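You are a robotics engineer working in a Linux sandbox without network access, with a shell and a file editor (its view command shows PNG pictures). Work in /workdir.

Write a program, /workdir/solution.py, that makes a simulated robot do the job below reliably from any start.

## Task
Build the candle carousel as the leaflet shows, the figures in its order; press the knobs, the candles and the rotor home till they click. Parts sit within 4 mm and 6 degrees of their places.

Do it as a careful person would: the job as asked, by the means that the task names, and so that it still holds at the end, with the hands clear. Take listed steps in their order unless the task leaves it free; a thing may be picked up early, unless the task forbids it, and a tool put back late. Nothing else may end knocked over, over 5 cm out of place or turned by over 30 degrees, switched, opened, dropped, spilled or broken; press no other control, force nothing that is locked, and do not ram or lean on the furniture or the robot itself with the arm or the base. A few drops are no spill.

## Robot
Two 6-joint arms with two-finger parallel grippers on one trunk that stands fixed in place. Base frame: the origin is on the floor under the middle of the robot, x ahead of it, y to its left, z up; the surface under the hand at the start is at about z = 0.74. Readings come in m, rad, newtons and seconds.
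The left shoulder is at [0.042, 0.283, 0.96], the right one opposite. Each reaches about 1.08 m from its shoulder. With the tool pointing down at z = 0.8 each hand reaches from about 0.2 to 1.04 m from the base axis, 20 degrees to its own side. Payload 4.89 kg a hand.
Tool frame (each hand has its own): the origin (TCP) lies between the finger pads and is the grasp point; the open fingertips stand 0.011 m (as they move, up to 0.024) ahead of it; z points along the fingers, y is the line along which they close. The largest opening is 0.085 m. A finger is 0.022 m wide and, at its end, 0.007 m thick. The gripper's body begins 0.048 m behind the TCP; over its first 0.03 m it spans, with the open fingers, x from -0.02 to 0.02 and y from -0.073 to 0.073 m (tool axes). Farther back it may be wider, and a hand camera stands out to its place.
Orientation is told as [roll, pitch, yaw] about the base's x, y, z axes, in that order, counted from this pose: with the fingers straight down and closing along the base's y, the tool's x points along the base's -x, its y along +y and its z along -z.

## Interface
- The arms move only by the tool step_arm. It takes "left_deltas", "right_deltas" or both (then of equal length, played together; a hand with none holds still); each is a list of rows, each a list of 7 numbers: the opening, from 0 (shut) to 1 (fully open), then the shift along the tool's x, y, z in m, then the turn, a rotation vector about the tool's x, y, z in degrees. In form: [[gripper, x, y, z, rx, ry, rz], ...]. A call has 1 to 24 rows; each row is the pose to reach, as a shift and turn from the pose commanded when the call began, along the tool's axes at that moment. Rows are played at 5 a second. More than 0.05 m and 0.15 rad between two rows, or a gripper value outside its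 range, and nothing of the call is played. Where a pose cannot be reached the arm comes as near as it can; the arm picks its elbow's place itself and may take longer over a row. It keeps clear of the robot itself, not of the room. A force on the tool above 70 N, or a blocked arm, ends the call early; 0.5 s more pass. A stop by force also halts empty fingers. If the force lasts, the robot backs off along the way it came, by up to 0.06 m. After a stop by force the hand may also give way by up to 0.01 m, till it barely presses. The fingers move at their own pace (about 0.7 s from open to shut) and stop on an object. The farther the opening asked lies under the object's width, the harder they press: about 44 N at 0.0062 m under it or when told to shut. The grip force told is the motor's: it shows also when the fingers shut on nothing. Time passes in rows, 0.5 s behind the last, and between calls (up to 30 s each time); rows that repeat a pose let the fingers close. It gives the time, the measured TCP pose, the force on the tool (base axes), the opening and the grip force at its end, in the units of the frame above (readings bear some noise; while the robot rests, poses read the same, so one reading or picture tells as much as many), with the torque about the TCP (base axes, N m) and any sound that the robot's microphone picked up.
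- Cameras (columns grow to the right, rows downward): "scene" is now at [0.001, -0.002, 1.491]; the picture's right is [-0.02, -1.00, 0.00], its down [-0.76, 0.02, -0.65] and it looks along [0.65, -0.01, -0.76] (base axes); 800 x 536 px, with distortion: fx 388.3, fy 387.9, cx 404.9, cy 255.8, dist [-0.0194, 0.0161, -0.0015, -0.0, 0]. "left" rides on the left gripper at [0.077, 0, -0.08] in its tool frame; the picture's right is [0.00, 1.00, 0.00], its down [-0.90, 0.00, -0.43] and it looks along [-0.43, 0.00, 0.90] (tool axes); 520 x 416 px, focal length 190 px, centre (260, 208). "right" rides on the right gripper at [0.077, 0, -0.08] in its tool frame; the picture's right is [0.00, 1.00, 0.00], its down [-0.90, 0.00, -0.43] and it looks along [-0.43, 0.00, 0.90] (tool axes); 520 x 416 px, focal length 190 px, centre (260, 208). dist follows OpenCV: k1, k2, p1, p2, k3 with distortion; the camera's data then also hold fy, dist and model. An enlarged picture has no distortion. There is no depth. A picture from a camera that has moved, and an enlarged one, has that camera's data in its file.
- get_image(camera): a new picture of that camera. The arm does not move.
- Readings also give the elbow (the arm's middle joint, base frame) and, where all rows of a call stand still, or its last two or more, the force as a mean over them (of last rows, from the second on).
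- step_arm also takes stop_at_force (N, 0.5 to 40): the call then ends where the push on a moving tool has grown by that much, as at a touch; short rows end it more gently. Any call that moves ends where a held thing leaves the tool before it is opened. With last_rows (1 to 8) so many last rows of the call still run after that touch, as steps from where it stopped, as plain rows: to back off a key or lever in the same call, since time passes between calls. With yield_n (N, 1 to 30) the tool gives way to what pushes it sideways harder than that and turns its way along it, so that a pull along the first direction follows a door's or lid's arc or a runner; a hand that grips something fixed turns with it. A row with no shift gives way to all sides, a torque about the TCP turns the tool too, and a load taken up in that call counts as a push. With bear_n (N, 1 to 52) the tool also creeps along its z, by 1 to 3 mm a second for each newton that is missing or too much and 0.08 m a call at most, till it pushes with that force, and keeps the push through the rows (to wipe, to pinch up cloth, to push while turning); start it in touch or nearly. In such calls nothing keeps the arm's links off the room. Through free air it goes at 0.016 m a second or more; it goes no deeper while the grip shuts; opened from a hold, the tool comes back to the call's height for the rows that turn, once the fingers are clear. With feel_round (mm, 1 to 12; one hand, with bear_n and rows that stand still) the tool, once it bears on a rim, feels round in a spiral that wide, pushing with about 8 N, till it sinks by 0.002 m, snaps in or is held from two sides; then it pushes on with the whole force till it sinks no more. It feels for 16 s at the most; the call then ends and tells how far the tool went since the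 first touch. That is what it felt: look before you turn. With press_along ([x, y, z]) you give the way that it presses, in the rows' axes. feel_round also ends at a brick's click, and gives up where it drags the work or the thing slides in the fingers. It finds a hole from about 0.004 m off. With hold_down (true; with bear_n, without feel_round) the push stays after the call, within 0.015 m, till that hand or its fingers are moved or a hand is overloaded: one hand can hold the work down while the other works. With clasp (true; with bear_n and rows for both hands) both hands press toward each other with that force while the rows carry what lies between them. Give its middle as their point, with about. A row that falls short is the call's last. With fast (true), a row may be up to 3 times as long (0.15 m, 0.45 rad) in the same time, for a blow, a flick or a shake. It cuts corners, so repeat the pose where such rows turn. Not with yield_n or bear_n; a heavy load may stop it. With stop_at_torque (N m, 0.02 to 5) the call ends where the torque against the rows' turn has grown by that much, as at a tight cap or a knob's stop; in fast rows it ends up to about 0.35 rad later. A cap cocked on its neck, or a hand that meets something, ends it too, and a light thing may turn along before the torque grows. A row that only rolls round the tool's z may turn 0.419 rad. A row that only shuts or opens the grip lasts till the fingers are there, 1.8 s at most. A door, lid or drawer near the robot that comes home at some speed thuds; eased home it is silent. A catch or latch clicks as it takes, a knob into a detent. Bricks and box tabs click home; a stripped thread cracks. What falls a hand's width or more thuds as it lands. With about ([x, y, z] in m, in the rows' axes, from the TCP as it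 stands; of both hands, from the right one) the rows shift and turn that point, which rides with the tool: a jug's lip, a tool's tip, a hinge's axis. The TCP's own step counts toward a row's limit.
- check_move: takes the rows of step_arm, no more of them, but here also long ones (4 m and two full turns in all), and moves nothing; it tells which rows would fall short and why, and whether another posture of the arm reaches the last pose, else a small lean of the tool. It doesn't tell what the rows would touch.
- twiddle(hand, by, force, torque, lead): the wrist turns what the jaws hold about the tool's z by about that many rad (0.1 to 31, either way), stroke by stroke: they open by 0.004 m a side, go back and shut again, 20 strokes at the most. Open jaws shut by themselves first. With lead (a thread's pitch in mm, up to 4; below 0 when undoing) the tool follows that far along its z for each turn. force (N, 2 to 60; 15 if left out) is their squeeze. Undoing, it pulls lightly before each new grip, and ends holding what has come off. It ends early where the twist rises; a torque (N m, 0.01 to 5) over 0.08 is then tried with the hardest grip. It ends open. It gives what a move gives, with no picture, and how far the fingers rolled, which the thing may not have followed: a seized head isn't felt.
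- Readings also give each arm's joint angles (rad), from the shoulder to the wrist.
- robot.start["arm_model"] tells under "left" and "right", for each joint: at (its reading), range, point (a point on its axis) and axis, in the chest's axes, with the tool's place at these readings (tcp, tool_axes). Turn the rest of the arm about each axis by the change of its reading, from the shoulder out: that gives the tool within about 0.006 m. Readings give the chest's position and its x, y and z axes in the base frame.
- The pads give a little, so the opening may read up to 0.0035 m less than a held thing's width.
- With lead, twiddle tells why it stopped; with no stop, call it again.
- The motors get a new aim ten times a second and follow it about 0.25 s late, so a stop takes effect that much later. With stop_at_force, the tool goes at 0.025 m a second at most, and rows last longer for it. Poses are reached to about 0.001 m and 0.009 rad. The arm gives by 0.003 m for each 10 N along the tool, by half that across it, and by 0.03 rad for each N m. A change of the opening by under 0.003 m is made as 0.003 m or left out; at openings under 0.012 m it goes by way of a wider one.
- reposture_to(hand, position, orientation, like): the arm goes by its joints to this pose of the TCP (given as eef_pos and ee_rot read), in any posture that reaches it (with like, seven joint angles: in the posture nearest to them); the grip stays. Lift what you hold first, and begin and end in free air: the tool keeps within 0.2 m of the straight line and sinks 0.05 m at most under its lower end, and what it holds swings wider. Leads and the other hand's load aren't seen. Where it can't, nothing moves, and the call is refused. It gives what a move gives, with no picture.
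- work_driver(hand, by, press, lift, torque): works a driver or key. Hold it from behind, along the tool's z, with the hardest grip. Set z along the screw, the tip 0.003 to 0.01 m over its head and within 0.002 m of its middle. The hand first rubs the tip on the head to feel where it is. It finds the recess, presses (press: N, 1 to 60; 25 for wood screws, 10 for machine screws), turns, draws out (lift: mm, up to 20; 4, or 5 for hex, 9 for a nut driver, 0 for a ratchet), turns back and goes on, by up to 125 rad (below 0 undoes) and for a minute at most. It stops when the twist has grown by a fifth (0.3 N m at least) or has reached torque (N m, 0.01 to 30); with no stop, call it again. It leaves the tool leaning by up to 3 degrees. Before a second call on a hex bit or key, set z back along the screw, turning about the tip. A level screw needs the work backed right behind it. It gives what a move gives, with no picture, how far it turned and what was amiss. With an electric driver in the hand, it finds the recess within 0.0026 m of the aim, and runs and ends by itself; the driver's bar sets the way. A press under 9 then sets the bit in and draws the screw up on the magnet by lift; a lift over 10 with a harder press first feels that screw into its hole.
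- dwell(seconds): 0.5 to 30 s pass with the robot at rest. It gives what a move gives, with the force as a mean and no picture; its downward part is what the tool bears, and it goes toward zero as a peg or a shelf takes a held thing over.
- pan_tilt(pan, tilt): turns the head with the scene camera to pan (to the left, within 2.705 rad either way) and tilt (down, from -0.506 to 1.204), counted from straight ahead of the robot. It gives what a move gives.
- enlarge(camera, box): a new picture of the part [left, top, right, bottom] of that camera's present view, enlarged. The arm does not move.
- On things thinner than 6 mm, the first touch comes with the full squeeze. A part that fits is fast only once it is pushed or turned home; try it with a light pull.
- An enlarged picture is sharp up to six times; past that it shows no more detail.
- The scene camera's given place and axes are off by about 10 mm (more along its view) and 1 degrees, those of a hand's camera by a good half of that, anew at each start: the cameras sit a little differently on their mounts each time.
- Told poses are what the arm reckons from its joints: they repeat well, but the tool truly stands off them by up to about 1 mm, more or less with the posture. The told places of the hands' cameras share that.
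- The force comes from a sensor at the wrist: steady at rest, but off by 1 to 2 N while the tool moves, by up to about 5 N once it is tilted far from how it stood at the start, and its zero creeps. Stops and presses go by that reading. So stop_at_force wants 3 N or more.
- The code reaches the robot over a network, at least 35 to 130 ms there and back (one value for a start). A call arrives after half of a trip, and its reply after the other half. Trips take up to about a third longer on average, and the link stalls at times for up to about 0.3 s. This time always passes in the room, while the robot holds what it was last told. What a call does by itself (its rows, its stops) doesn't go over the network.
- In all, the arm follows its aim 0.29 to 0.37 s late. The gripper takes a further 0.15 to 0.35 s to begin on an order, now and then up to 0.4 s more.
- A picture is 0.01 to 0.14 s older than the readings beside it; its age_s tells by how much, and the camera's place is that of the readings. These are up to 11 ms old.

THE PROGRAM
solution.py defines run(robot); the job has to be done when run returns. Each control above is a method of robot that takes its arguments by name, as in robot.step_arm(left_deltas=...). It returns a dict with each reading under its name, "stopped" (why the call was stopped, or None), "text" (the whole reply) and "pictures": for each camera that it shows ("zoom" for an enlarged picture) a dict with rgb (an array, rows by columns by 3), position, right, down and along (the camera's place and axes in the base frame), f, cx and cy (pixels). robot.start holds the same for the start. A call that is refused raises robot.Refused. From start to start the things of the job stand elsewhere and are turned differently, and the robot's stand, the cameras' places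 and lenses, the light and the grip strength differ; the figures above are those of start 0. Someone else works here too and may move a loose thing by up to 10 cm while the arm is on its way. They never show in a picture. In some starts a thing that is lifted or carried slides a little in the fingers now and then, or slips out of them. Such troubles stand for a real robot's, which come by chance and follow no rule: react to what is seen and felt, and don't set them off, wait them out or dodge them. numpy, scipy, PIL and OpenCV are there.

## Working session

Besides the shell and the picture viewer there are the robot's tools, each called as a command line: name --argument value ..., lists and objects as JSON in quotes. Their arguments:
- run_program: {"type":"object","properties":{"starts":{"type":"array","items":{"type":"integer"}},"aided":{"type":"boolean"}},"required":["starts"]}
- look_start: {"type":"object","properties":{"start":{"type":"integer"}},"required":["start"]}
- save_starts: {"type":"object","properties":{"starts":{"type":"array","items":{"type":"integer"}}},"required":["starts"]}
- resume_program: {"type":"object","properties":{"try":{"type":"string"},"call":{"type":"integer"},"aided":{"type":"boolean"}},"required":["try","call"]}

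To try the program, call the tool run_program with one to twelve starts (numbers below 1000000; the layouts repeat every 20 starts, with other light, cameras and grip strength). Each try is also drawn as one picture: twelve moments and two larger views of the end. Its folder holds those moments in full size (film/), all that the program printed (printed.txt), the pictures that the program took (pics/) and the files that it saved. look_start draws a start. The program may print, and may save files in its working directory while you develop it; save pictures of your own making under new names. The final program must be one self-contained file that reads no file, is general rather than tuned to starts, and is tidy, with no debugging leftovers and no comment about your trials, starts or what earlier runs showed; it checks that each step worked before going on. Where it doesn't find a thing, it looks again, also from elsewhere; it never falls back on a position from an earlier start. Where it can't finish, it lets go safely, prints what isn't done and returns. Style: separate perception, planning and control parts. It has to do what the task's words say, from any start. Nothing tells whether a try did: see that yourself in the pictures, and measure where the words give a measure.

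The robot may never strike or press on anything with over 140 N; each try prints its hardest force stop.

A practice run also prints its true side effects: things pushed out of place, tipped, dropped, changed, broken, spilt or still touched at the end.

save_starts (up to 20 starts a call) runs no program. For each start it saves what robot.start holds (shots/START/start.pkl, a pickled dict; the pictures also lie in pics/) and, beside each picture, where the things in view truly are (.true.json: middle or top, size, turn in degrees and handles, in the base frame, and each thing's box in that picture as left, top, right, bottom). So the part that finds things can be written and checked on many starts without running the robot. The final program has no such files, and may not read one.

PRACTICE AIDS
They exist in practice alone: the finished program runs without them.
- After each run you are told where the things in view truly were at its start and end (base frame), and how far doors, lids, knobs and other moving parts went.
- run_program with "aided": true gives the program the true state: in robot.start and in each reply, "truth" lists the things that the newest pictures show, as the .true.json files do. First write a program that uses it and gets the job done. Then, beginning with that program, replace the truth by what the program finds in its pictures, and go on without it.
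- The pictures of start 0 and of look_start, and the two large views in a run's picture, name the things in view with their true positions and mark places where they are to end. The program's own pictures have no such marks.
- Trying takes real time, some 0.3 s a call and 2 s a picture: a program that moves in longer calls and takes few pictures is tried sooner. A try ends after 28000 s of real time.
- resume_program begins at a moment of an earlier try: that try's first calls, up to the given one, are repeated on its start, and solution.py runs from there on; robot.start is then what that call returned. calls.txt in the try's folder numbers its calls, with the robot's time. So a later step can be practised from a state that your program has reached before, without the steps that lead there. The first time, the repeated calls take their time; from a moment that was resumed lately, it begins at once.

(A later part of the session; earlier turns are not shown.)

```bash
cd /workdir && cat src/planner.py src/leaflet.py
```

```text
from kinematics import *
# ======================================================================================
# Planning, part 2: free room and routes.
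# ======================================================================================

LINK_RADIUS = 0.045
WRIST_RADIUS, WRIST_START, WRIST_END = 0.039, -0.096, -0.2
SIGHT_LINE = np.linspace((0.077, 0, -0.08), (0.02, 0, -0.005), 10)
TOUCHING = 0.5 * MM
TRAVEL_ROOM = 12 * MM
DETOURS = ((0.6, 0.1, 1.08), (0.5, 0.25, 1.15), (0.6, 0.1, 1.22), (0.7, 0.3, 1.15))


def rows_along(corners, stride, swing=0.13):
    """Poses from the first corner through the others, at most `stride` m and `swing` rad apart."""
    poses = []
    for start, end in zip(corners, corners[1:]):
        step = inverse(start) @ end
        count = int(max(np.linalg.norm(step[:3, 3]) / stride, np.linalg.norm(turn_vector(step[:3, :3])) / swing)) + 1
        poses += [between(start, end, (k + 1) / count) for k in range(count)]
    return poses


def at_height(pose, height):
    return shifted(pose, UP * (height - pose[2, 3]))


def glides(start, end):
    """Straight ways between two tool poses, with the hand turning the short and the long way round."""
    first, last = (Rotation.from_matrix(pose[:3, :3] @ tool_axes(0)).as_euler("ZXY") for pose in (start, end))
    short = wrap(last - first)
    for change in (short, short - (np.copysign(2 * np.pi, short[0]), 0, 0)):
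        count = int(max(np.linalg.norm((end - start)[:3, 3]) / 0.035, np.linalg.norm(change) / 0.125)) + 1
        yield [make_pose((start + share * (end - start))[:3, 3],
                         Rotation.from_euler("ZXY", first + share * change).as_matrix() @ tool_axes(0))
               for share in np.linspace(0, 1, count + 1)]


class Room:
    """The free room for one arm with a given opening and load (a thing in the tool's frame)."""

    def __init__(self, obstacles, floor, kinematics, opening, load=None):
        self.obstacles, self.floor, self.kinematics = obstacles, floor, kinematics
        blocks, extras = zip(*hand_blocks(round(opening, 3)))
        self.middles, self.halves = np.array([(block.middle, block.half) for block in blocks]).transpose(1, 0, 2)
        self.vertices = np.array([block.vertices for block in blocks])
        self.extras = np.array([*extras, 4 * MM, 15 * MM])
        self.load = None if load is None else load.cloud[::len(load.cloud) // 200 + 1]

    def gaps(self, tool, links):
        """How far each piece of the hand, the wrist and the arm stays from everything else."""
        near = self.obstacles.query_ball_point(transform(tool, (0, 0, -0.085)), 0.15)
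        points = np.vstack([self.obstacles.data[near], UP * 9])
        local = transform(inverse(tool), points)
        soles = transform(tool, self.vertices)[..., 2].min(axis=1)
        excess = np.maximum(np.abs(local[:, None] - self.middles) - self.halves, 0)
        distances = np.sqrt(np.einsum("ijk,ijk->ij", excess, excess))
        finger = self.extras[:-2] == 0
        distances[finger & (points[:, 2:] < soles - TOUCHING)] = 1
        hand = np.minimum(distances.min(axis=0), np.where(finger, 1, soles - self.floor))
        wrist = np.hypot(np.maximum(np.hypot(*local[:, :2].T) - WRIST_RADIUS, 0),
                         local[:, 2] - np.clip(local[:, 2], WRIST_END, WRIST_START)).min()
        arm = min(self.obstacles.query(links, distance_upper_bound=0.1)[0].min(), links[:, 2].min() - self.floor)
        return np.r_[hand, wrist, arm - LINK_RADIUS]

    def is_blind(self, tool):
        """Whether something stands between the camera and the fingers."""
        return self.obstacles.query(transform(tool, SIGHT_LINE), distance_upper_bound=9 * MM)[0].min() < np.inf

    def crowding(self, tool):
        """A cost that grows as the arm comes close to things; infinite if it touches or cannot reach."""
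        posture = self.kinematics.posture(tool)
        if posture is None:
            return np.inf
        gaps = self.gaps(tool, posture[1])
        if gaps.min() < TOUCHING:
            return np.inf
        return np.exp((self.extras - gaps) / (3 * MM)).sum() + 1.5 * self.is_blind(tool)

    def is_roomy(self, tool):
        """Whether the arm and its load stay well clear of everything."""
        posture = self.kinematics.posture(tool)
        if posture is None:
            return False
        if self.load is not None:
            load = transform(tool, self.load)
            gap = min(self.obstacles.query(load, distance_upper_bound=0.05)[0].min(), load[:, 2].min() - self.floor)
            if gap < 1.5 * TRAVEL_ROOM:
                return False
        return np.all(self.gaps(tool, posture[1]) > TRAVEL_ROOM + self.extras)

    def shaft_crowding(self, tool, top):
        """The worst crowding on the way straight up from a pose."""
        return max(self.crowding(at_height(tool, height)) for height in np.arange(top, tool[2, 3] - 1e-9, -0.012))

    def lookouts(self, tool, rise):
        """The lowest roomy pose at least `rise` over this one, and two beside it for a look from both sides."""
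        for height in tool[2, 3] + rise + np.arange(0, 0.3, 0.015):
            top = at_height(tool, height)
            if self.is_roomy(top):
                for sides in ((-1, 1), (-2, 0), (2, 0)):
                    poses = [shifted(top, side * 0.035 * tool[:3, 1]) for side in sides]
                    if all(self.is_roomy(between(top, pose, share)) for pose in poses for share in (0.5, 1)):
                        return top, poses
        return None

    def tops(self, tool):
        """The roomy poses that are reached by going straight up from this one."""
        shaft = [shifted(tool, UP * rise) for rise in np.arange(0, 0.4, 0.012)]
        shaft[2:] = itertools.takewhile(lambda pose: self.crowding(pose) < np.inf, shaft[2:])
        return list(filter(self.is_roomy, shaft[::3]))

    def glide(self, starts, ends):
        """The lowest straight and roomy way from one of the starts to one of the ends, or None."""
        for start, end in sorted(itertools.product(starts, ends), key=lambda pair: pair[0][2, 3] + pair[1][2, 3]):
            for poses in glides(start, end):
                postures = [self.kinematics.posture(pose) for pose in poses]
                if None in postures or np.abs(np.diff([joints for joints, _ in postures], axis=0)).max() > 0.6:
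                    continue
                if all(map(self.is_roomy, poses)):
                    return poses
        return None

    def route(self, start, goal):
        """Poses that lead up from the start, across and down to the goal, if need be by a detour; or None."""
        exits, entries = self.tops(start), self.tops(goal)
        direct = self.glide(exits, entries)
        if direct:
            return [*direct, goal]
        for x, y, z in DETOURS:
            via = [make_pose((x, self.kinematics.side * y, z), tool_axes(0))]
            there, onward = self.glide(exits, via), self.glide(via, entries)
            if there and onward:
                return [*there, *onward, goal]
        return None


def obstacles_of(scene, *besides):
    return cKDTree(np.vstack([scene.clutter, *(thing.cloud for thing in scene.things if thing not in besides)]))


# ======================================================================================
# Planning, part 3: how to hold a part so that it can be both taken and put in.
# ======================================================================================

GRASP_PLAY = 10 * MM
RELEASE_PLAY = 7 * MM
TIP_ROOM = 1.5 * MM
LOOK_RISE = 0.06
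SPINS = np.arange(0, 360, 15) * DEG


@dataclass
class Grip:
    """Where a part is held: its width there and the height of the pads' lowest corner on it (mm).

    tilts: the angles (degrees) that the fingers may make with its axis when it stands.
    """
    width: float
    sole: float
    tilts: tuple = (0, 15, 30, -15)

    def tool_pose(self, tilt, inset=None):
        """The tool's pose in the part's frame; the part's axis passes `inset` mm inside that corner."""
        inset = np.interp(abs(tilt), (0, 15, 40), (11, 6, 4)) if inset is None else inset
        axes, side = tool_axes(0, tilt * DEG), np.copysign(1, tilt)
        corner = np.array([-side * inset, 0, self.sole]) * MM
        return make_pose(corner - axes @ (side * 11 * MM, 0, finger_reach(self.width * MM)), axes)


FIGURE_GRIP = Grip(24, 2, (0, 15, 25, 35, 45, -15, -30))
GRIPS = {BEARING: Grip(20, 8), SPINDLE: Grip(6, 130), TURNTABLE: Grip(17, 7.5, (35, 42, 50)),
         GNOME: FIGURE_GRIP, SNOWMAN: FIGURE_GRIP, FIR: FIGURE_GRIP, POST: Grip(16.5, 88),
         CROSSBAR: Grip(24, 2, (0, 15, -15)), KNOB: Grip(18, 2), CANDLE: Grip(14, 34), ROTOR: Grip(16, 24, (0, 15, -15))}


@dataclass(eq=False)
class Grasp:
    """The tool's pose in a part's frame as the fingers shut (`pick`) and once they have it (`hold`)."""
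    pick: np.ndarray
    hold: np.ndarray
    width: float
    cost: float


def off_the_table(part, tool, width):
    """A tool pose in the part's frame, drawn back till the open fingers clear the table; and by how much."""
    corners = np.vstack([block.vertices for block, extra in hand_blocks(width + GRASP_PLAY) if not extra])
    world = part.pose @ tool
    sunk = part.cloud[:, 2].min() + TIP_ROOM - transform(world, corners)[:, 2].min()
    back = max(sunk, 0) / max(-world[2, 2], 1e-3)
    return tool @ make_pose(-back * UP), back


def standing_grasps(part):
    """From any side. An upright hand is liked, with the camera on the side that sees the work."""
    grip = GRIPS[part.kind]
    for tilt, spin in itertools.product(grip.tilts, SPINS):
        hold = upright((0, 0, 0), spin) @ grip.tool_pose(tilt)
        yield Grasp(hold, hold, grip.width * MM, 0.4 * (tilt < 0) + 0.006 * abs(tilt))


def bar_grasps(part):
    """Across the middle of the bar; if the hand leans aside, the bar tips flush with the pads."""
    grip = GRIPS[part.kind]
    for tilt, spin, roll in itertools.product(grip.tilts, (0, np.pi), (0, -4, 4, -8, 8)):
        tipped = make_pose(axes=turn([roll * DEG, 0, 0]))
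        pick, _ = off_the_table(part, tipped @ upright((0, 0, 0), spin) @ grip.tool_pose(tilt), grip.width * MM)
        yield Grasp(pick, inverse(tipped) @ pick, grip.width * MM, 0.4 * (tilt < 0) + 0.01 * abs(tilt) + 0.15 * abs(roll))


def lying_grasps(part):
    """Across a part that lies on its side, with the fingers as deep as the table lets them."""
    grip = GRIPS[part.kind]
    for tilt, side, roll in itertools.product((90, 80, 70, 60, 45), (1, -1), (0, -8, 8, -15, 15)):
        tool = grip.tool_pose(side * tilt, 22 * np.cos(tilt * DEG) - (grip.width / 2 - TIP_ROOM / MM))
        hold, back = off_the_table(part, upright((0, 0, 0), (90 - 90 * side + roll) * DEG) @ tool, grip.width * MM)
        yield Grasp(hold, hold, grip.width * MM, 0.4 * (side < 0) + 0.012 * (90 - tilt) + 0.5 * back / MM)


def endwise_grasps(part):
    """A short part that lies on its side, by its two ends: good only for moving it over the table."""
    for tilt, yaw in itertools.product((0, 15, 30, -15, -30), (-np.pi / 2, np.pi / 2)):
        axes = tool_axes(heading(part.pose[:3, 2]) + yaw, tilt * DEG)
        hold, _ = off_the_table(part, inverse(part.pose) @ make_pose(part.middle, axes), part.kind.height)
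        yield Grasp(hold, hold, part.kind.height, 0.5 + 0.02 * abs(tilt))


def grasps_of(part):
    if part.kind is CROSSBAR:
        return list(bar_grasps(part))
    return list(lying_grasps(part) if lies(part.pose) else standing_grasps(part))


@dataclass(eq=False)
class Transfer:
    """A way to take a part somewhere: by which arm, held how, and to which pose."""
    arm: object
    grasp: Grasp
    goal: np.ndarray
    cost: float


class TransferPlanner:
    """Weighs the ways of moving one part by how near the arm comes to things at either end."""

    def __init__(self, arms, scene, part):
        self.arms, self.part, self.floor = arms, part, scene.floor
        self.obstacles = obstacles_of(scene, part)
        self.known = {}

    def room(self, arm, opening, hold=None):
        load = None if hold is None else Thing(self.part.kind, inverse(hold))
        return Room(self.obstacles, self.floor, arm.kinematics, opening, load)

    def crowding(self, arm, tool, opening):
        key = (arm, opening, (tool.round(4) + 0.0).tobytes())
            self.known[key] = self.room(arm, opening).crowding(tool)

    def shaft(self, arm, tool, opening, rise, hold=None):
        """The lookout over a pose, and what the way down from there adds to the pose's crowding."""
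        key = (arm, opening, (tool.round(4) + 0.0).tobytes(), rise)
            room = self.room(arm, opening, hold)
            top, _ = room.lookouts(tool, rise) or (None, None)
            self.known[key] = top, np.inf if top is None else (
                room.shaft_crowding(tool, top[2, 3]) - room.crowding(tool) + 2 * (top[2, 3] - tool[2, 3]))

    def options(self, grasps, goals):
        for arm, grasp in itertools.product(self.arms, grasps):
            pick = self.part.pose @ grasp.pick
            taking = grasp.cost + arm.effort + self.crowding(arm, pick, grasp.width + GRASP_PLAY)
            for goal in goals if taking < np.inf else ():
                place = goal @ grasp.hold
                swing = np.arccos(np.clip((np.sum(pick[:3, :3] * place[:3, :3]) - 1) / 2, -1, 1))
                cost = taking + self.crowding(arm, place, grasp.width + RELEASE_PLAY) + 0.12 * swing
                if cost < np.inf:
                    yield Transfer(arm, grasp, goal, cost)

    def best(self, grasps, goals, rise):
        """The best transfer with a clear route, coming in at least `rise` over one of the goals; or None."""
        best = None
        for option in sorted(self.options(grasps, goals), key=lambda option: option.cost):
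            if best and best.cost < option.cost + 0.6:
                break
            arm, grasp, pick = option.arm, option.grasp, self.part.pose @ option.grasp.pick
            above_pick, taking = self.shaft(arm, pick, grasp.width + GRASP_PLAY, LOOK_RISE)
            above_goal, leaving = self.shaft(arm, option.goal @ grasp.hold, grasp.width + RELEASE_PLAY, rise, grasp.hold)
            option.cost += taking + leaving
            if (option.cost < (best.cost if best else np.inf)
                    and self.room(arm, grasp.width + GRASP_PLAY).route(arm.aim, above_pick)
                    and self.room(arm, grasp.width, grasp.hold).route(pick, above_goal)):
                best = option
        return best

    def to_seat(self, seat, rise):
        period = {TURNTABLE: 4, CROSSBAR: 12, ROTOR: 3}.get(self.part.kind, 1)
        return self.best(grasps_of(self.part), [seat @ upright((0, 0, 0), yaw) for yaw in SPINS[::period]], rise)

    def to_open_place(self, places):
        """A transfer to the one of these places on the table that has the most room."""
        room = np.minimum(cKDTree(self.obstacles.data[:, :2]).query(places[:, :2])[0], self.part.kind.radius + 0.11)
        place = places[np.argmax(room - 0.05 * np.linalg.norm(places - self.part.middle, axis=1))]
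        middle = self.part.middle * (1, 1, 0)
        goals = [upright(place * (1, 1, 0), yaw) @ make_pose(-middle) @ self.part.pose for yaw in SPINS]
        short = lies(self.part.pose) and self.part.kind in (KNOB, BEARING)
        return self.best(grasps_of(self.part) + (list(endwise_grasps(self.part)) if short else []), goals, LOOK_RISE)
from planner import *
# ======================================================================================
# Planning, part 4: the leaflet's steps.
# ======================================================================================


@dataclass(eq=False)
class Step:
    """One part going onto its host: at which place (mm, in the host's frame) and how deep it goes in."""
    kind: Kind
    host: Kind
    place: tuple
    depth: float
    clicks: bool = False
    host_number: int = 0

    def host_in(self, scene):
        return [thing for thing in (scene.base, *scene.built) if thing.kind is self.host][self.host_number]

    def seat_in(self, scene):
        return self.host_in(scene).pose @ upright(np.array(self.place) * MM)


LEAFLET = [
    Step(BEARING, BASE, (0, 0, 18.4), 6.1),
    Step(SPINDLE, BEARING, (0, 0, 4), 14),
    Step(TURNTABLE, SPINDLE, (0, 0, 21), 154),
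    *(Step(kind, TURNTABLE, (*PEG_PLACES[peg], 6), 10) for kind, peg in ((GNOME, 1), (SNOWMAN, 0), (FIR, 2))),
    *(Step(POST, BASE, (*place, 18.4), 13.4) for place in SOCKET_PLACES),
    Step(CROSSBAR, BASE, (0, 0, 144.4), 53),
    *(Step(KNOB, POST, (0, 0, 136), 12, clicks=True, host_number=number) for number in (0, 1)),
    *(Step(CANDLE, BASE, (*place, 18.4), 12.7, clicks=True) for place in CUP_PLACES),
    Step(ROTOR, SPINDLE, (0, 0, 160), 15, clicks=True),
]
```

```bash
cd /workdir && cat src/arm.py src/skills.py src/job.py tmp/dev.py tmp/lg.py
```

```text
from leaflet import *
# ======================================================================================
# Control, part 1: one arm.
# ======================================================================================

FULL_OPENING = 0.085
ROWS_PER_CALL = 24


class Trouble(Exception):
    """Something did not go as planned, so that the step has to be tried anew."""


class Arm:
    """Plays paths, keeps track of the commanded pose (`aim`) and of what it holds, and takes pictures."""

    def __init__(self, robot, name):
        self.robot, self.name = robot, name
        self.clicks = 0
        self.read(robot.start)
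        self.aim, self.opening = self.pose, FULL_OPENING
        self.kinematics = Kinematics(robot.start["arm_model"][name], np.array(robot.start["chest position"]))
        self.camera = Camera(robot.start["pictures"][name], self.pose)
        self.load = None
        self.parked = False

    @property
    def effort(self):
        return 0.3 * self.parked

    @property
    def carried(self):
        """The load where it is now."""
        return Thing(self.load.kind, self.pose @ self.load.pose)

    def read(self, reply):
        axes = Rotation.from_euler("xyz", reply[f"{self.name}_ee_rot"]).as_matrix() @ tool_axes(0)
        self.pose = make_pose(reply[f"{self.name}_eef_pos"], axes)
        self.force = np.array(reply[f"{self.name}_wrist_force"])
        self.width = reply[f"{self.name}_width"]
        self.clicks += "click" in reply["text"].lower()

    def deltas(self, poses):
        steps = [inverse(self.aim) @ pose for pose in poses]
        rows = [[self.opening / FULL_OPENING, *step[:3, 3], *turn_vector(step[:3, :3]) / DEG] for step in steps]
        return {f"{self.name}_deltas": np.array(rows).tolist()}

    def play(self, poses, **options):
        """Plays one row for each pose; tells whether all of them ran."""
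        for first in range(0, len(poses), ROWS_PER_CALL):
            chunk = poses[first:first + ROWS_PER_CALL]
            reply = self.robot.step_arm(**self.deltas(chunk), **options)
            self.read(reply)
            if reply["stopped"]:
                self.aim = self.got_to(chunk[-1]) if options else self.pose
                return False
            self.aim = chunk[-1]
        return True

    def got_to(self, end):
        """The pose on the way from the aim to `end` that the tool has come to."""
        run = (end - self.aim)[:3, 3]
        return between(self.aim, end, (self.pose - self.aim)[:3, 3] @ run / max(run @ run, 1e-12))

    def move(self, *corners, stride=0.04):
        """Moves through free air and comes to rest."""
        arrived = self.play(rows_along([self.aim, *corners], stride) + [corners[-1]])
        miss = np.linalg.norm((self.pose - self.aim)[:3, 3])
        self.aim = between(self.aim, self.pose, 0.25 if miss < 2 * MM else 1.0)
        if not arrived or miss > 5 * MM:
            raise Trouble("the arm did not arrive")

    def feel(self, goal, stride, force):
        """Moves straight toward a pose till something pushes back; tells whether it got there."""
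        return self.play(rows_along([self.aim, goal], stride, stride / 0.1), stop_at_force=force)

    def set_fingers(self, opening):
        self.opening = opening
        self.play([self.aim])

    def view(self, box, through_load=False):
        picture = self.robot.enlarge(camera=self.name, box=box)["pictures"]["zoom"]
        return View(picture, self.camera, self.width, None if through_load else self.load)

    def look_at(self, points, room, through_load=False):
        return self.view(self.camera.box_around(self.pose, points, room), through_load)
from arm import *
# ======================================================================================
# Control, part 2: looking, taking and putting in.
# ======================================================================================

SURVEY_HEIGHT = 1.15
SURVEY_STOPS = ((0.47, 0.36, -20, 0), (0.76, 0.36, 5, 10), (0.80, 0.08, 30, 12), (0.62, 0.15, 75, 0), (0.50, 0.05, 15, 0))
SURVEY_BOXES = ([20, 0, 307, 230], [213, 0, 500, 230])
PARKING_PLACE = np.array([0.38, 0.62, 1.2])


def gap_between(first, second):
    """The farthest that any point of a thing lies from where it is in another pose, spin aside."""
    kind = first.kind
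    ends = np.array([0 * UP, kind.height * UP] + [(kind.radius, 0, 0)] * bool(kind.symmetry))
    return np.linalg.norm(transform(first.pose, ends) - transform(second.pose, ends), axis=1).max()


class Worker:
    def __init__(self, robot):
        self.arms = [Arm(robot, "right"), Arm(robot, "left")]
        self.scene = None
        self.calibrated = []

    # ---- getting about

    def room(self, arm, *besides):
        opening = arm.width if arm.load else arm.opening
        return Room(obstacles_of(self.scene, *besides), self.scene.floor, arm.kinematics, opening, arm.load)

    def travel(self, arm, goal):
        for other in self.arms:
            if other is not arm:
                self.park(other)
        arm.parked = False
        route = self.room(arm).route(arm.aim, goal)
        if route is None:
            raise Trouble("there is no clear route")
        arm.move(*route)

    def park(self, arm):
        if not arm.parked:
            place = make_pose(PARKING_PLACE * (1, arm.kinematics.side, 1), tool_axes(0))
            route = self.room(arm).route(arm.aim, place) if self.scene else None
            arm.move(*(route or [at_height(arm.aim, max(SURVEY_HEIGHT, arm.aim[2, 3])), place]))
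            arm.parked = True

    # ---- looking

    def survey(self):
        views = []
        for arm, other in (self.arms[::-1], self.arms):
            self.park(other)
            arm.move(at_height(arm.aim, max(SURVEY_HEIGHT, arm.aim[2, 3])))
            arm.parked, side = False, arm.kinematics.side
            for x, y, yaw, tilt in SURVEY_STOPS:
                arm.move(make_pose((x, side * y, SURVEY_HEIGHT), tool_axes(side * yaw * DEG, tilt * DEG)))
                views += [arm.view(box) for box in SURVEY_BOXES]
        base = find_base([arm.camera for arm in self.arms], views)
        if base is None:
            raise Trouble("the base was not found")
        self.scene = Scene(base, views)

    def calibrate(self, arm):
        base, views = self.scene.base, []
        for yaw, tilt, distance in ((-60, 20, 0.2), (0, 0, 0.17), (0, 35, 0.24), (60, 10, 0.17), (120, 20, 0.2)):
            axes = tool_axes(-arm.kinematics.side * yaw * DEG, tilt * DEG)
            room = self.room(arm)
            for extra in np.arange(0, 0.2, 0.03):
                tool = make_pose(base.middle - axes @ (arm.camera.mount[:3, 3] + (distance + extra) * unit(np.array([-0.15, 0, 1]))), axes)
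                if room.is_roomy(tool) and room.route(arm.aim, tool):
                    self.travel(arm, tool)
                    views.append(arm.look_at(base.cloud, 5 * MM))
                    break
        seen = recalibrate(views, base)
        self.scene.move_base(seen.pose)
        self.calibrated.append(arm)

    def look_over(self, arm, tool, rise, sights, *besides):
        """Goes to the lookout over a tool pose; gives views of each (points, room) from both sides of it."""
        lookouts = self.room(arm, *besides).lookouts(tool, rise)
        if lookouts is None:
            raise Trouble("there is no room to look")
        top, (first, second) = lookouts
        self.travel(arm, first)
        views = [arm.look_at(*sight) for sight in sights]
        arm.move(second)
        views += [arm.look_at(*sight) for sight in sights]
        return top, views

    def measure_build(self, host, views):
        scene = self.scene
        base = sharpen(scene.base, views, 4 * MM, scene.built)
        scene.move_base(base.pose)
        if host is not scene.base:
            host.pose = self.measure_built(host, views).pose

    def measure_built(self, thing, views):
        others = [other for other in (self.scene.base, *self.scene.built) if other is not thing]
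        foot = thing.pose[:3, 3]
        swing = min(2 * MM / max(thing.kind.height, thing.kind.radius), 2 * DEG)
        sweeps = [(row, 5) for row in turns(thing.pose, foot, (swing, 0, 0), (0, swing, 0))]
        lean = 2 * DEG if thing.kind in (SPINDLE, POST, TURNTABLE) else 0.3 * DEG
        sweeps = sweeps if thing.kind in (SPINDLE, POST) else [(row, 2) for row in shifts(*np.eye(3) * MM)]
        freedom = np.vstack([shifts(*np.eye(3) * MM), turns(thing.pose, foot, (lean, 0, 0), (0, lean, 0))])
        if thing.kind.symmetry:
            sweeps = [(turns(thing.pose, foot, UP * swing)[0], 8)]
            freedom = np.vstack([freedom, turns(thing.pose, foot, UP * 5 * DEG)])
        start = best_aligned(thing.kind, pose_grid(thing.pose, *sweeps), views, 2 * MM, others)[1]
        return fit(thing, views, freedom, start, others=others)

    def measure_load(self, arm):
        load, (x, y, z, pivot) = arm.carried, arm.pose[:3].T
        view = arm.look_at(load.cloud, 5 * MM, through_load=True)
        freedom = np.vstack([shifts(x * 0.3 * MM, y * 0.2 * MM, z * 0.3 * MM),
                             turns(load.pose, pivot, x * 0.2 * DEG, y * 0.5 * DEG, z * 0.2 * DEG)])
        seen = fit(load, [view], freedom)
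        arm.load = Thing(load.kind, inverse(arm.pose) @ seen.pose, seen.quality)

    # ---- taking

    def plan(self, part, step):
        rise = step.depth * MM + 0.04
        transfer = TransferPlanner(self.arms, self.scene, part).to_seat(step.seat_in(self.scene), rise)
        if transfer is None:
            raise Trouble("no grasp")
        return transfer

    def take(self, part, step):
        scene = self.scene
        for _ in range(4):
            transfer = self.plan(part, step)
            arm, grasp = transfer.arm, transfer.grasp
            if arm not in self.calibrated:
                self.calibrate(arm)
            arm.opening = grasp.width + GRASP_PLAY
            top, views = self.look_over(arm, part.pose @ grasp.pick, LOOK_RISE, [(part.cloud, 12 * MM)], part)
            others = scene.near(part.middle, 0.2, part)
            seen = sharpen(part, views, 6 * MM, others)
            if seen.quality < 0.4:
                raise Trouble("the part is not there")
            moved, part.pose = gap_between(part, seen), seen.pose
            if moved < 4 * MM:
                break
        pick = part.pose @ grasp.pick
        arm.move(at_height(pick, top[2, 3]), shifted(pick, UP * 0.045))
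        if not arm.feel(pick, 5 * MM, 4):
            raise Trouble("the fingers met something")
        views.append(arm.look_at(part.cloud, 5 * MM))
        part.pose = fit(part, views, table_freedom(part, MM), others=others).pose
        arm.set_fingers(0)
        hold = inverse(part.pose) @ arm.pose
        centred = inverse(hold)
        centred[1, 3] -= transform(centred, (0, 0, GRIPS[part.kind].sole * MM))[1]
        scene.loose.remove(part)
        arm.load = Thing(part.kind, centred)
        if abs(arm.width - grasp.width) > 3.5 * MM:
            raise Trouble("the grasp missed")
        arm.feel(shifted(arm.aim, UP * 0.025), 5 * MM, 12)
        self.measure_load(arm)
        return transfer

    # ---- putting in

    def put_in(self, arm, step, spin):
        scene, host = self.scene, step.host_in(self.scene)

        def tool_at(height):
            return step.seat_in(scene) @ upright(UP * height) @ spin @ inverse(arm.load.pose)

        depth = step.depth * MM
        mouth = transform(step.seat_in(scene), UP * depth)
        sights = [(np.vstack([scene.base.cloud, host.cloud]), 5 * MM), (mouth[None], 25 * MM)]
        top, views = self.look_over(arm, tool_at(0), depth + 0.04, sights)
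        self.measure_build(host, views)
        arm.move(at_height(tool_at(depth + 0.02), top[2, 3]), tool_at(depth + 0.02))
        self.measure_load(arm)
        arm.move(tool_at(depth + 3 * MM), stride=0.01)
        views.append(arm.look_at(mouth[None], 25 * MM))
        for aside in [(0, 0)] + [tuple(each) for each in np.vstack([circle(1.2, 0, 6), circle(2.4, 0, 10)])[:, :2] * MM]:
            aside = np.r_[aside, 0]
            if aside.any():
                arm.move(shifted(arm.aim, UP * 2 * MM), shifted(tool_at(depth + 2 * MM), aside), stride=0.01)
            if arm.feel(shifted(tool_at(depth - 4 * MM), aside), 1 * MM, 4):
                break
        else:
            raise Trouble("it does not go in")
        if depth > 0.03:
            arm.feel(shifted(tool_at(4 * MM), aside), 4 * MM, 6)
        arm.feel(shifted(tool_at(-4 * MM), aside), 1 * MM, 6)
        if (inverse(step.seat_in(scene)) @ arm.carried.pose)[2, 3] > 15 * MM:
            raise Trouble("it is stuck")
        if step.clicks:
            self.press(arm)
        part = arm.carried
        arm.set_fingers(arm.width + RELEASE_PLAY)
        arm.load = None
        scene.built.append(part)
        arm.move(at_height(arm.aim, top[2, 3]), stride=0.02)
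        _, views = self.look_over(arm, top, 0, [(part.cloud, 8 * MM)])
        part.pose = self.measure_built(part, views).pose
        if part.kind in (BEARING, TURNTABLE) and lean_of(part.pose) < 1 * DEG:
            part.pose = upright(part.pose[:3, 3], heading(part.pose[:3, 0]))

    def press(self, arm):
        clicks = arm.clicks
        for _ in range(12):
            arm.play(rows_along([arm.aim, shifted(arm.aim, -UP * 2 * MM)], 1.01 * MM))
            if arm.clicks > clicks or arm.force[2] > 50:
                break
        arm.play([at_height(arm.aim, arm.pose[2, 3])] * 2)

    def build(self, step):
        part = next(thing for thing in self.scene.loose if thing.kind is step.kind)
        transfer = self.take(part, step)
        spin = inverse(step.seat_in(self.scene)) @ transfer.goal
        self.put_in(transfer.arm, step, make_pose(axes=about_z(heading(spin[:3, 0]))))
from skills import *


def run(robot):
    worker = Worker(robot)
    worker.survey()
    for step in LEAFLET:
        worker.build(step)
    for arm in worker.arms:
        worker.park(arm)
# ---- development footer (never in the final file)
import pickle, sys, time, traceback, io
np.set_printoptions(precision=1,suppress=True,linewidth=200)
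DEV=dict(resume=None,stop=None,verbose=True)
KINDS={k.name:k for k in list(globals().values()) if isinstance(k,Kind)}
class Proxy:
    def __init__(s,robot,n=0): s._r=robot; s.n=n; s.start=robot.start; s.Refused=robot.Refused; s.log=[]; s.last=None; s.pics={}
    def __getattr__(s,name):
        f=getattr(s._r,name)
        def call(**kw):
            r=f(**kw); s.n+=1; s.last=r
            for p in r.get('pictures',{}).values(): p['n']=s.n; s.pics[s.n]=cv2.imencode('.jpg',p['rgb'][...,::-1],[cv2.IMWRITE_JPEG_QUALITY,98,cv2.IMWRITE_JPEG_SAMPLING_FACTOR,cv2.IMWRITE_JPEG_SAMPLING_FACTOR_444])[1]
            s.log.append((s.n,name,kw,{k:({c:{a:b for a,b in p.items() if a!='rgb'} for c,p in v.items()} if k=='pictures' else v) for k,v in r.items()}))
            if name not in('enlarge','get_image'):
                odd=[l for l in r['text'].split('\n') if not l.startswith(('t:','left_','right_','chest','head pan','left joints','right joints'))]
                odd=[l for l in odd if 'by as much as was asked' not in l]
                if odd: say('  !',' | '.join(odd)[:400])
            return r
        return call
PX=[None]; FITS=[]
def say(*a): print('[%d]'%PX[0].n,*a)
class P_(pickle.Pickler):
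    def persistent_id(s,o):
        if isinstance(o,Proxy): return 'robot'
        if isinstance(o,Kind): return 'k'+o.name
        if isinstance(o,Step): return 's%d'%LEAFLET.index(o)
        if isinstance(o,type) and globals().get(o.__name__) is o: return 'c'+o.__name__
class U_(pickle.Unpickler):
    def persistent_load(s,p): return PX[0] if p=='robot' else KINDS[p[1:]] if p[0]=='k' else LEAFLET[int(p[1:])] if p[0]=='s' else globals()[p[1:]]
def dvec(a,b): return np.r_[(b[:3,3]-a[:3,3])*1000,turn_vector(b[:3,:3]@a[:3,:3].T)/DEG]
def eul(T):
    a=Rotation.from_matrix(T[:3,:3]@tool_axes(0)).as_euler('ZXY')/DEG; return '%.0f/%.0f/%.0f'%(a[0],-a[2],a[1])
_vinit=View.__init__
def vinit(s,picture,camera,opening,load=None):
    _vinit(s,picture,camera,opening,load); s.rec=dict(n=picture.get('n'),pic={k:v for k,v in picture.items() if k!='rgb'},opening=opening,load=load and (load.kind.name,load.pose))
View.__init__=vinit
def vrec(v): return dict(v.rec,mount=v.camera.mount,corr=v.camera.correction.copy(),tone=v.camera.table_tone)
_fit=fit
def fit(thing,views,freedom,start=None,slack=1.5*MM,others=()):
    r=_fit(thing,views,freedom,start,slack,others); who=sys._getframe(1).f_code.co_name
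    if len(views)<15 and who!='recalibrate':
        FITS.append(dict(n=PX[0].n,who=who,kind=thing.kind.name,prior=thing.pose,start=start,pose=r.pose,q=r.quality,freedom=freedom,slack=slack,views=[vrec(v) for v in views],others=[(o.kind.name,o.pose) for o in others]))
        if DEV['verbose']: say('  fit#%d'%(len(FITS)-1),who,thing.kind.name,'q%.2f'%r.quality,dvec(thing.pose,r.pose))
    return r
_cal=calibrate
def calibrate(views,base,*a):
    r=_cal(views,base,*a); camera=views[0].camera
    if len(views)<10:
        FITS.append(dict(n=PX[0].n,who='cal',kind='base',prior=base.pose,pose=r.pose,q=r.quality,views=[vrec(v) for v in views],others=[]))
        say('  cal',len(views),'q%.2f'%r.quality,dvec(base.pose,r.pose),dvec(np.eye(4),camera.correction))
    return r
def wrap_method(cls,name,before=None,after=None):
    f=getattr(cls,name)
    def g(s,*a,**k):
        if before: before(s,*a,**k)
        r=f(s,*a,**k)
        if after: after(s,r,*a,**k)
        return r
    setattr(cls,name,g)
def after_play(s,r,poses,**o):
    if DEV['verbose'] and (o and s.load or len(poses)<3 or not r):
        h=''
        if s.load and W[0].scene: h=(inverse(W[0].scene.base.pose)@s.carried.pose)[:3,3]*1000
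        say('  play',len(poses),o.get('stop_at_force',''),r,'F',s.force,'w%.1f'%(s.width*1000),'err',dvec(s.aim,s.pose)[:3],'part',h)
wrap_method(Arm,'play',after=after_play)
wrap_method(Worker,'plan',after=lambda s,r,part,*a:say(' plan',part.kind.name,r.arm.name,'pick',eul(part.pose@r.grasp.pick),'place',eul(r.goal@r.grasp.hold),'cost %.1f'%r.cost))
class Halt(BaseException): pass
def before_build(s,step):
    i=LEAFLET.index(step); say('STEP',i,step.kind.name,'t=%.0f'%PX[0].last['t'] if PX[0].last and 't' in PX[0].last else '')
    with open('state_%d.pkl'%i,'wb') as f: P_(f).dump((PX[0].n,s))
    if DEV['stop']==i: raise Halt
wrap_method(Worker,'build',before=before_build,after=lambda s,r,step:say(' built',step.kind.name,dvec(np.eye(4),inverse(s.scene.base.pose)@s.scene.built[-1].pose)[:3],'lean %.1f'%(lean_of(s.scene.built[-1].pose)/DEG)))
W=[None]
wrap_method(Worker,'__init__',after=lambda s,r,*a:W.__setitem__(0,s))
_run=run
def run(robot):
    PX[0]=px=Proxy(robot); t0=time.time(); out=sys.stdout; sys.stdout=buf=io.StringIO()
    try:
        if DEV['resume']:
            d,i=DEV['resume']; px.n,w=U_(open('/workdir/runs/%s/state_%d.pkl'%(d,i),'rb')).load(); W[0]=w
            for step in LEAFLET[i:]: w.build(step)
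            for a in w.arms: w.park(a)
        else: _run(px)
    except Halt: pass
    except Exception: print(traceback.format_exc()[-DEV.get('tb',300):])
    sys.stdout=out; print(''.join(l for l in buf.getvalue().splitlines(True) if any(w in l for w in DEV.get('keys',('!','Trouble','Error','Not done'))))[-700:]); open('full.txt','w').write(buf.getvalue())
    print('real %.0f s, calls %d'%(time.time()-t0,px.n))
    pickle.dump(dict(log=px.log,pics=px.pics,fits=FITS,start={k:v for k,v in px.start.items() if k!='pictures'}),open('log.pkl','wb'))
import sys,os; os.environ['OMP_NUM_THREADS']='1'; os.environ['OPENBLAS_NUM_THREADS']='1'
sys.path.insert(0,'/workdir/src')
from leaflet import *
import pickle,time,glob,json
np.set_printoptions(precision=2,suppress=True,linewidth=190)
KINDS={k.name:k for k in list(globals().values()) if isinstance(k,Kind)}
def rundir(s): return sorted(glob.glob('/workdir/runs/%s*'%s))[-1] if not os.path.isdir('/workdir/runs/'+s) else '/workdir/runs/'+s
def getlog(s): d=rundir(s); L=pickle.load(open(d+'/log.pkl','rb')); L['dir']=d; return L
def picfile(d,n):
    f=glob.glob(d+'/pics/%03d_*.png'%n); return f[0] if f else None
def picture(L,n): return cv2.imdecode(L['pics'][n],1) if 'pics' in L else cv2.imread(sorted(glob.glob(L['dir']+'/pics/*_zoom.png'))[[e[0] for e in L['log'] if e[1]=='enlarge'].index(n)])
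def mkview(L,r,cam=None):
    if cam is None:
        cam=Camera.__new__(Camera); cam.mount=r['mount']; cam.correction=r['corr'].copy(); cam.table_tone=r['tone']
    v=View(dict(r['pic'],rgb=picture(L,r['n'])[...,::-1].copy()),cam,r['opening'],r['load'] and Thing(KINDS[r['load'][0]],r['load'][1])); v.n=r['n']; return v
def getfit(L,i):
    F=L['fits'][i]; return F,[mkview(L,r) for r in F['views']],Thing(KINDS[F['kind']],F['pose'],F['q']),[Thing(KINDS[k],p) for k,p in F['others']]
def overlay(v,things,scale=1,others=(),text=''):
    im=cv2.resize(v.rgb[...,::-1],None,fx=scale,fy=scale,interpolation=cv2.INTER_CUBIC).copy()
    for t in things:
        P,T=v.outline(t.kind,t.pose,others)
        if not len(P): continue
        W=transform(t.pose,P); uv=v.project(W); _,g,c=v.match(W,T@t.pose[:3,:3].T,2)
        for p,ok in zip(uv,(c>.5)&(abs(g)<1.3)): cv2.circle(im,tuple(np.round(((p+.5)*scale-.5)*8).astype(int)),8,(0,255,0) if ok else (255,0,255),-1,cv2.LINE_AA,3)
    cv2.putText(im,text,(4,16),0,.5,(255,255,0),2)
    return im
def sheet(ims,cols,f='/workdir/tmp/a.png'):
    h=max(i.shape[0] for i in ims); w=max(i.shape[1] for i in ims); M=np.zeros((-(-len(ims)//cols)*h,min(cols,len(ims))*w,3),np.uint8)
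    for k,i in enumerate(ims): M[k//cols*h:k//cols*h+i.shape[0],k%cols*w:k%cols*w+i.shape[1]]=i
    cv2.imwrite(f,M)
def vec(T): return np.r_[T[:3,3]*1000,turn_vector(T[:3,:3])/DEG]
def dvec(a,b): return np.r_[(b[:3,3]-a[:3,3])*1000,turn_vector(b[:3,:3]@a[:3,:3].T)/DEG]
if __name__=='__main__' and len(sys.argv)>2 and sys.argv[0].endswith('lg.py'):
    L=getlog(sys.argv[1]); ims=[]
    for a in sys.argv[2:]:
        i,*w=a.split(':'); F,V,t,o=getfit(L,int(i))
        for k,v in enumerate(V):
            if not w or str(k) in w[0]: ims.append(overlay(v,[t],1,o,'#%s %s %s q%.2f n%d'%(i,F['who'],F['kind'],F['q'],v.n)))
    sheet(ims,3 if len(ims)!=4 else 2)
```

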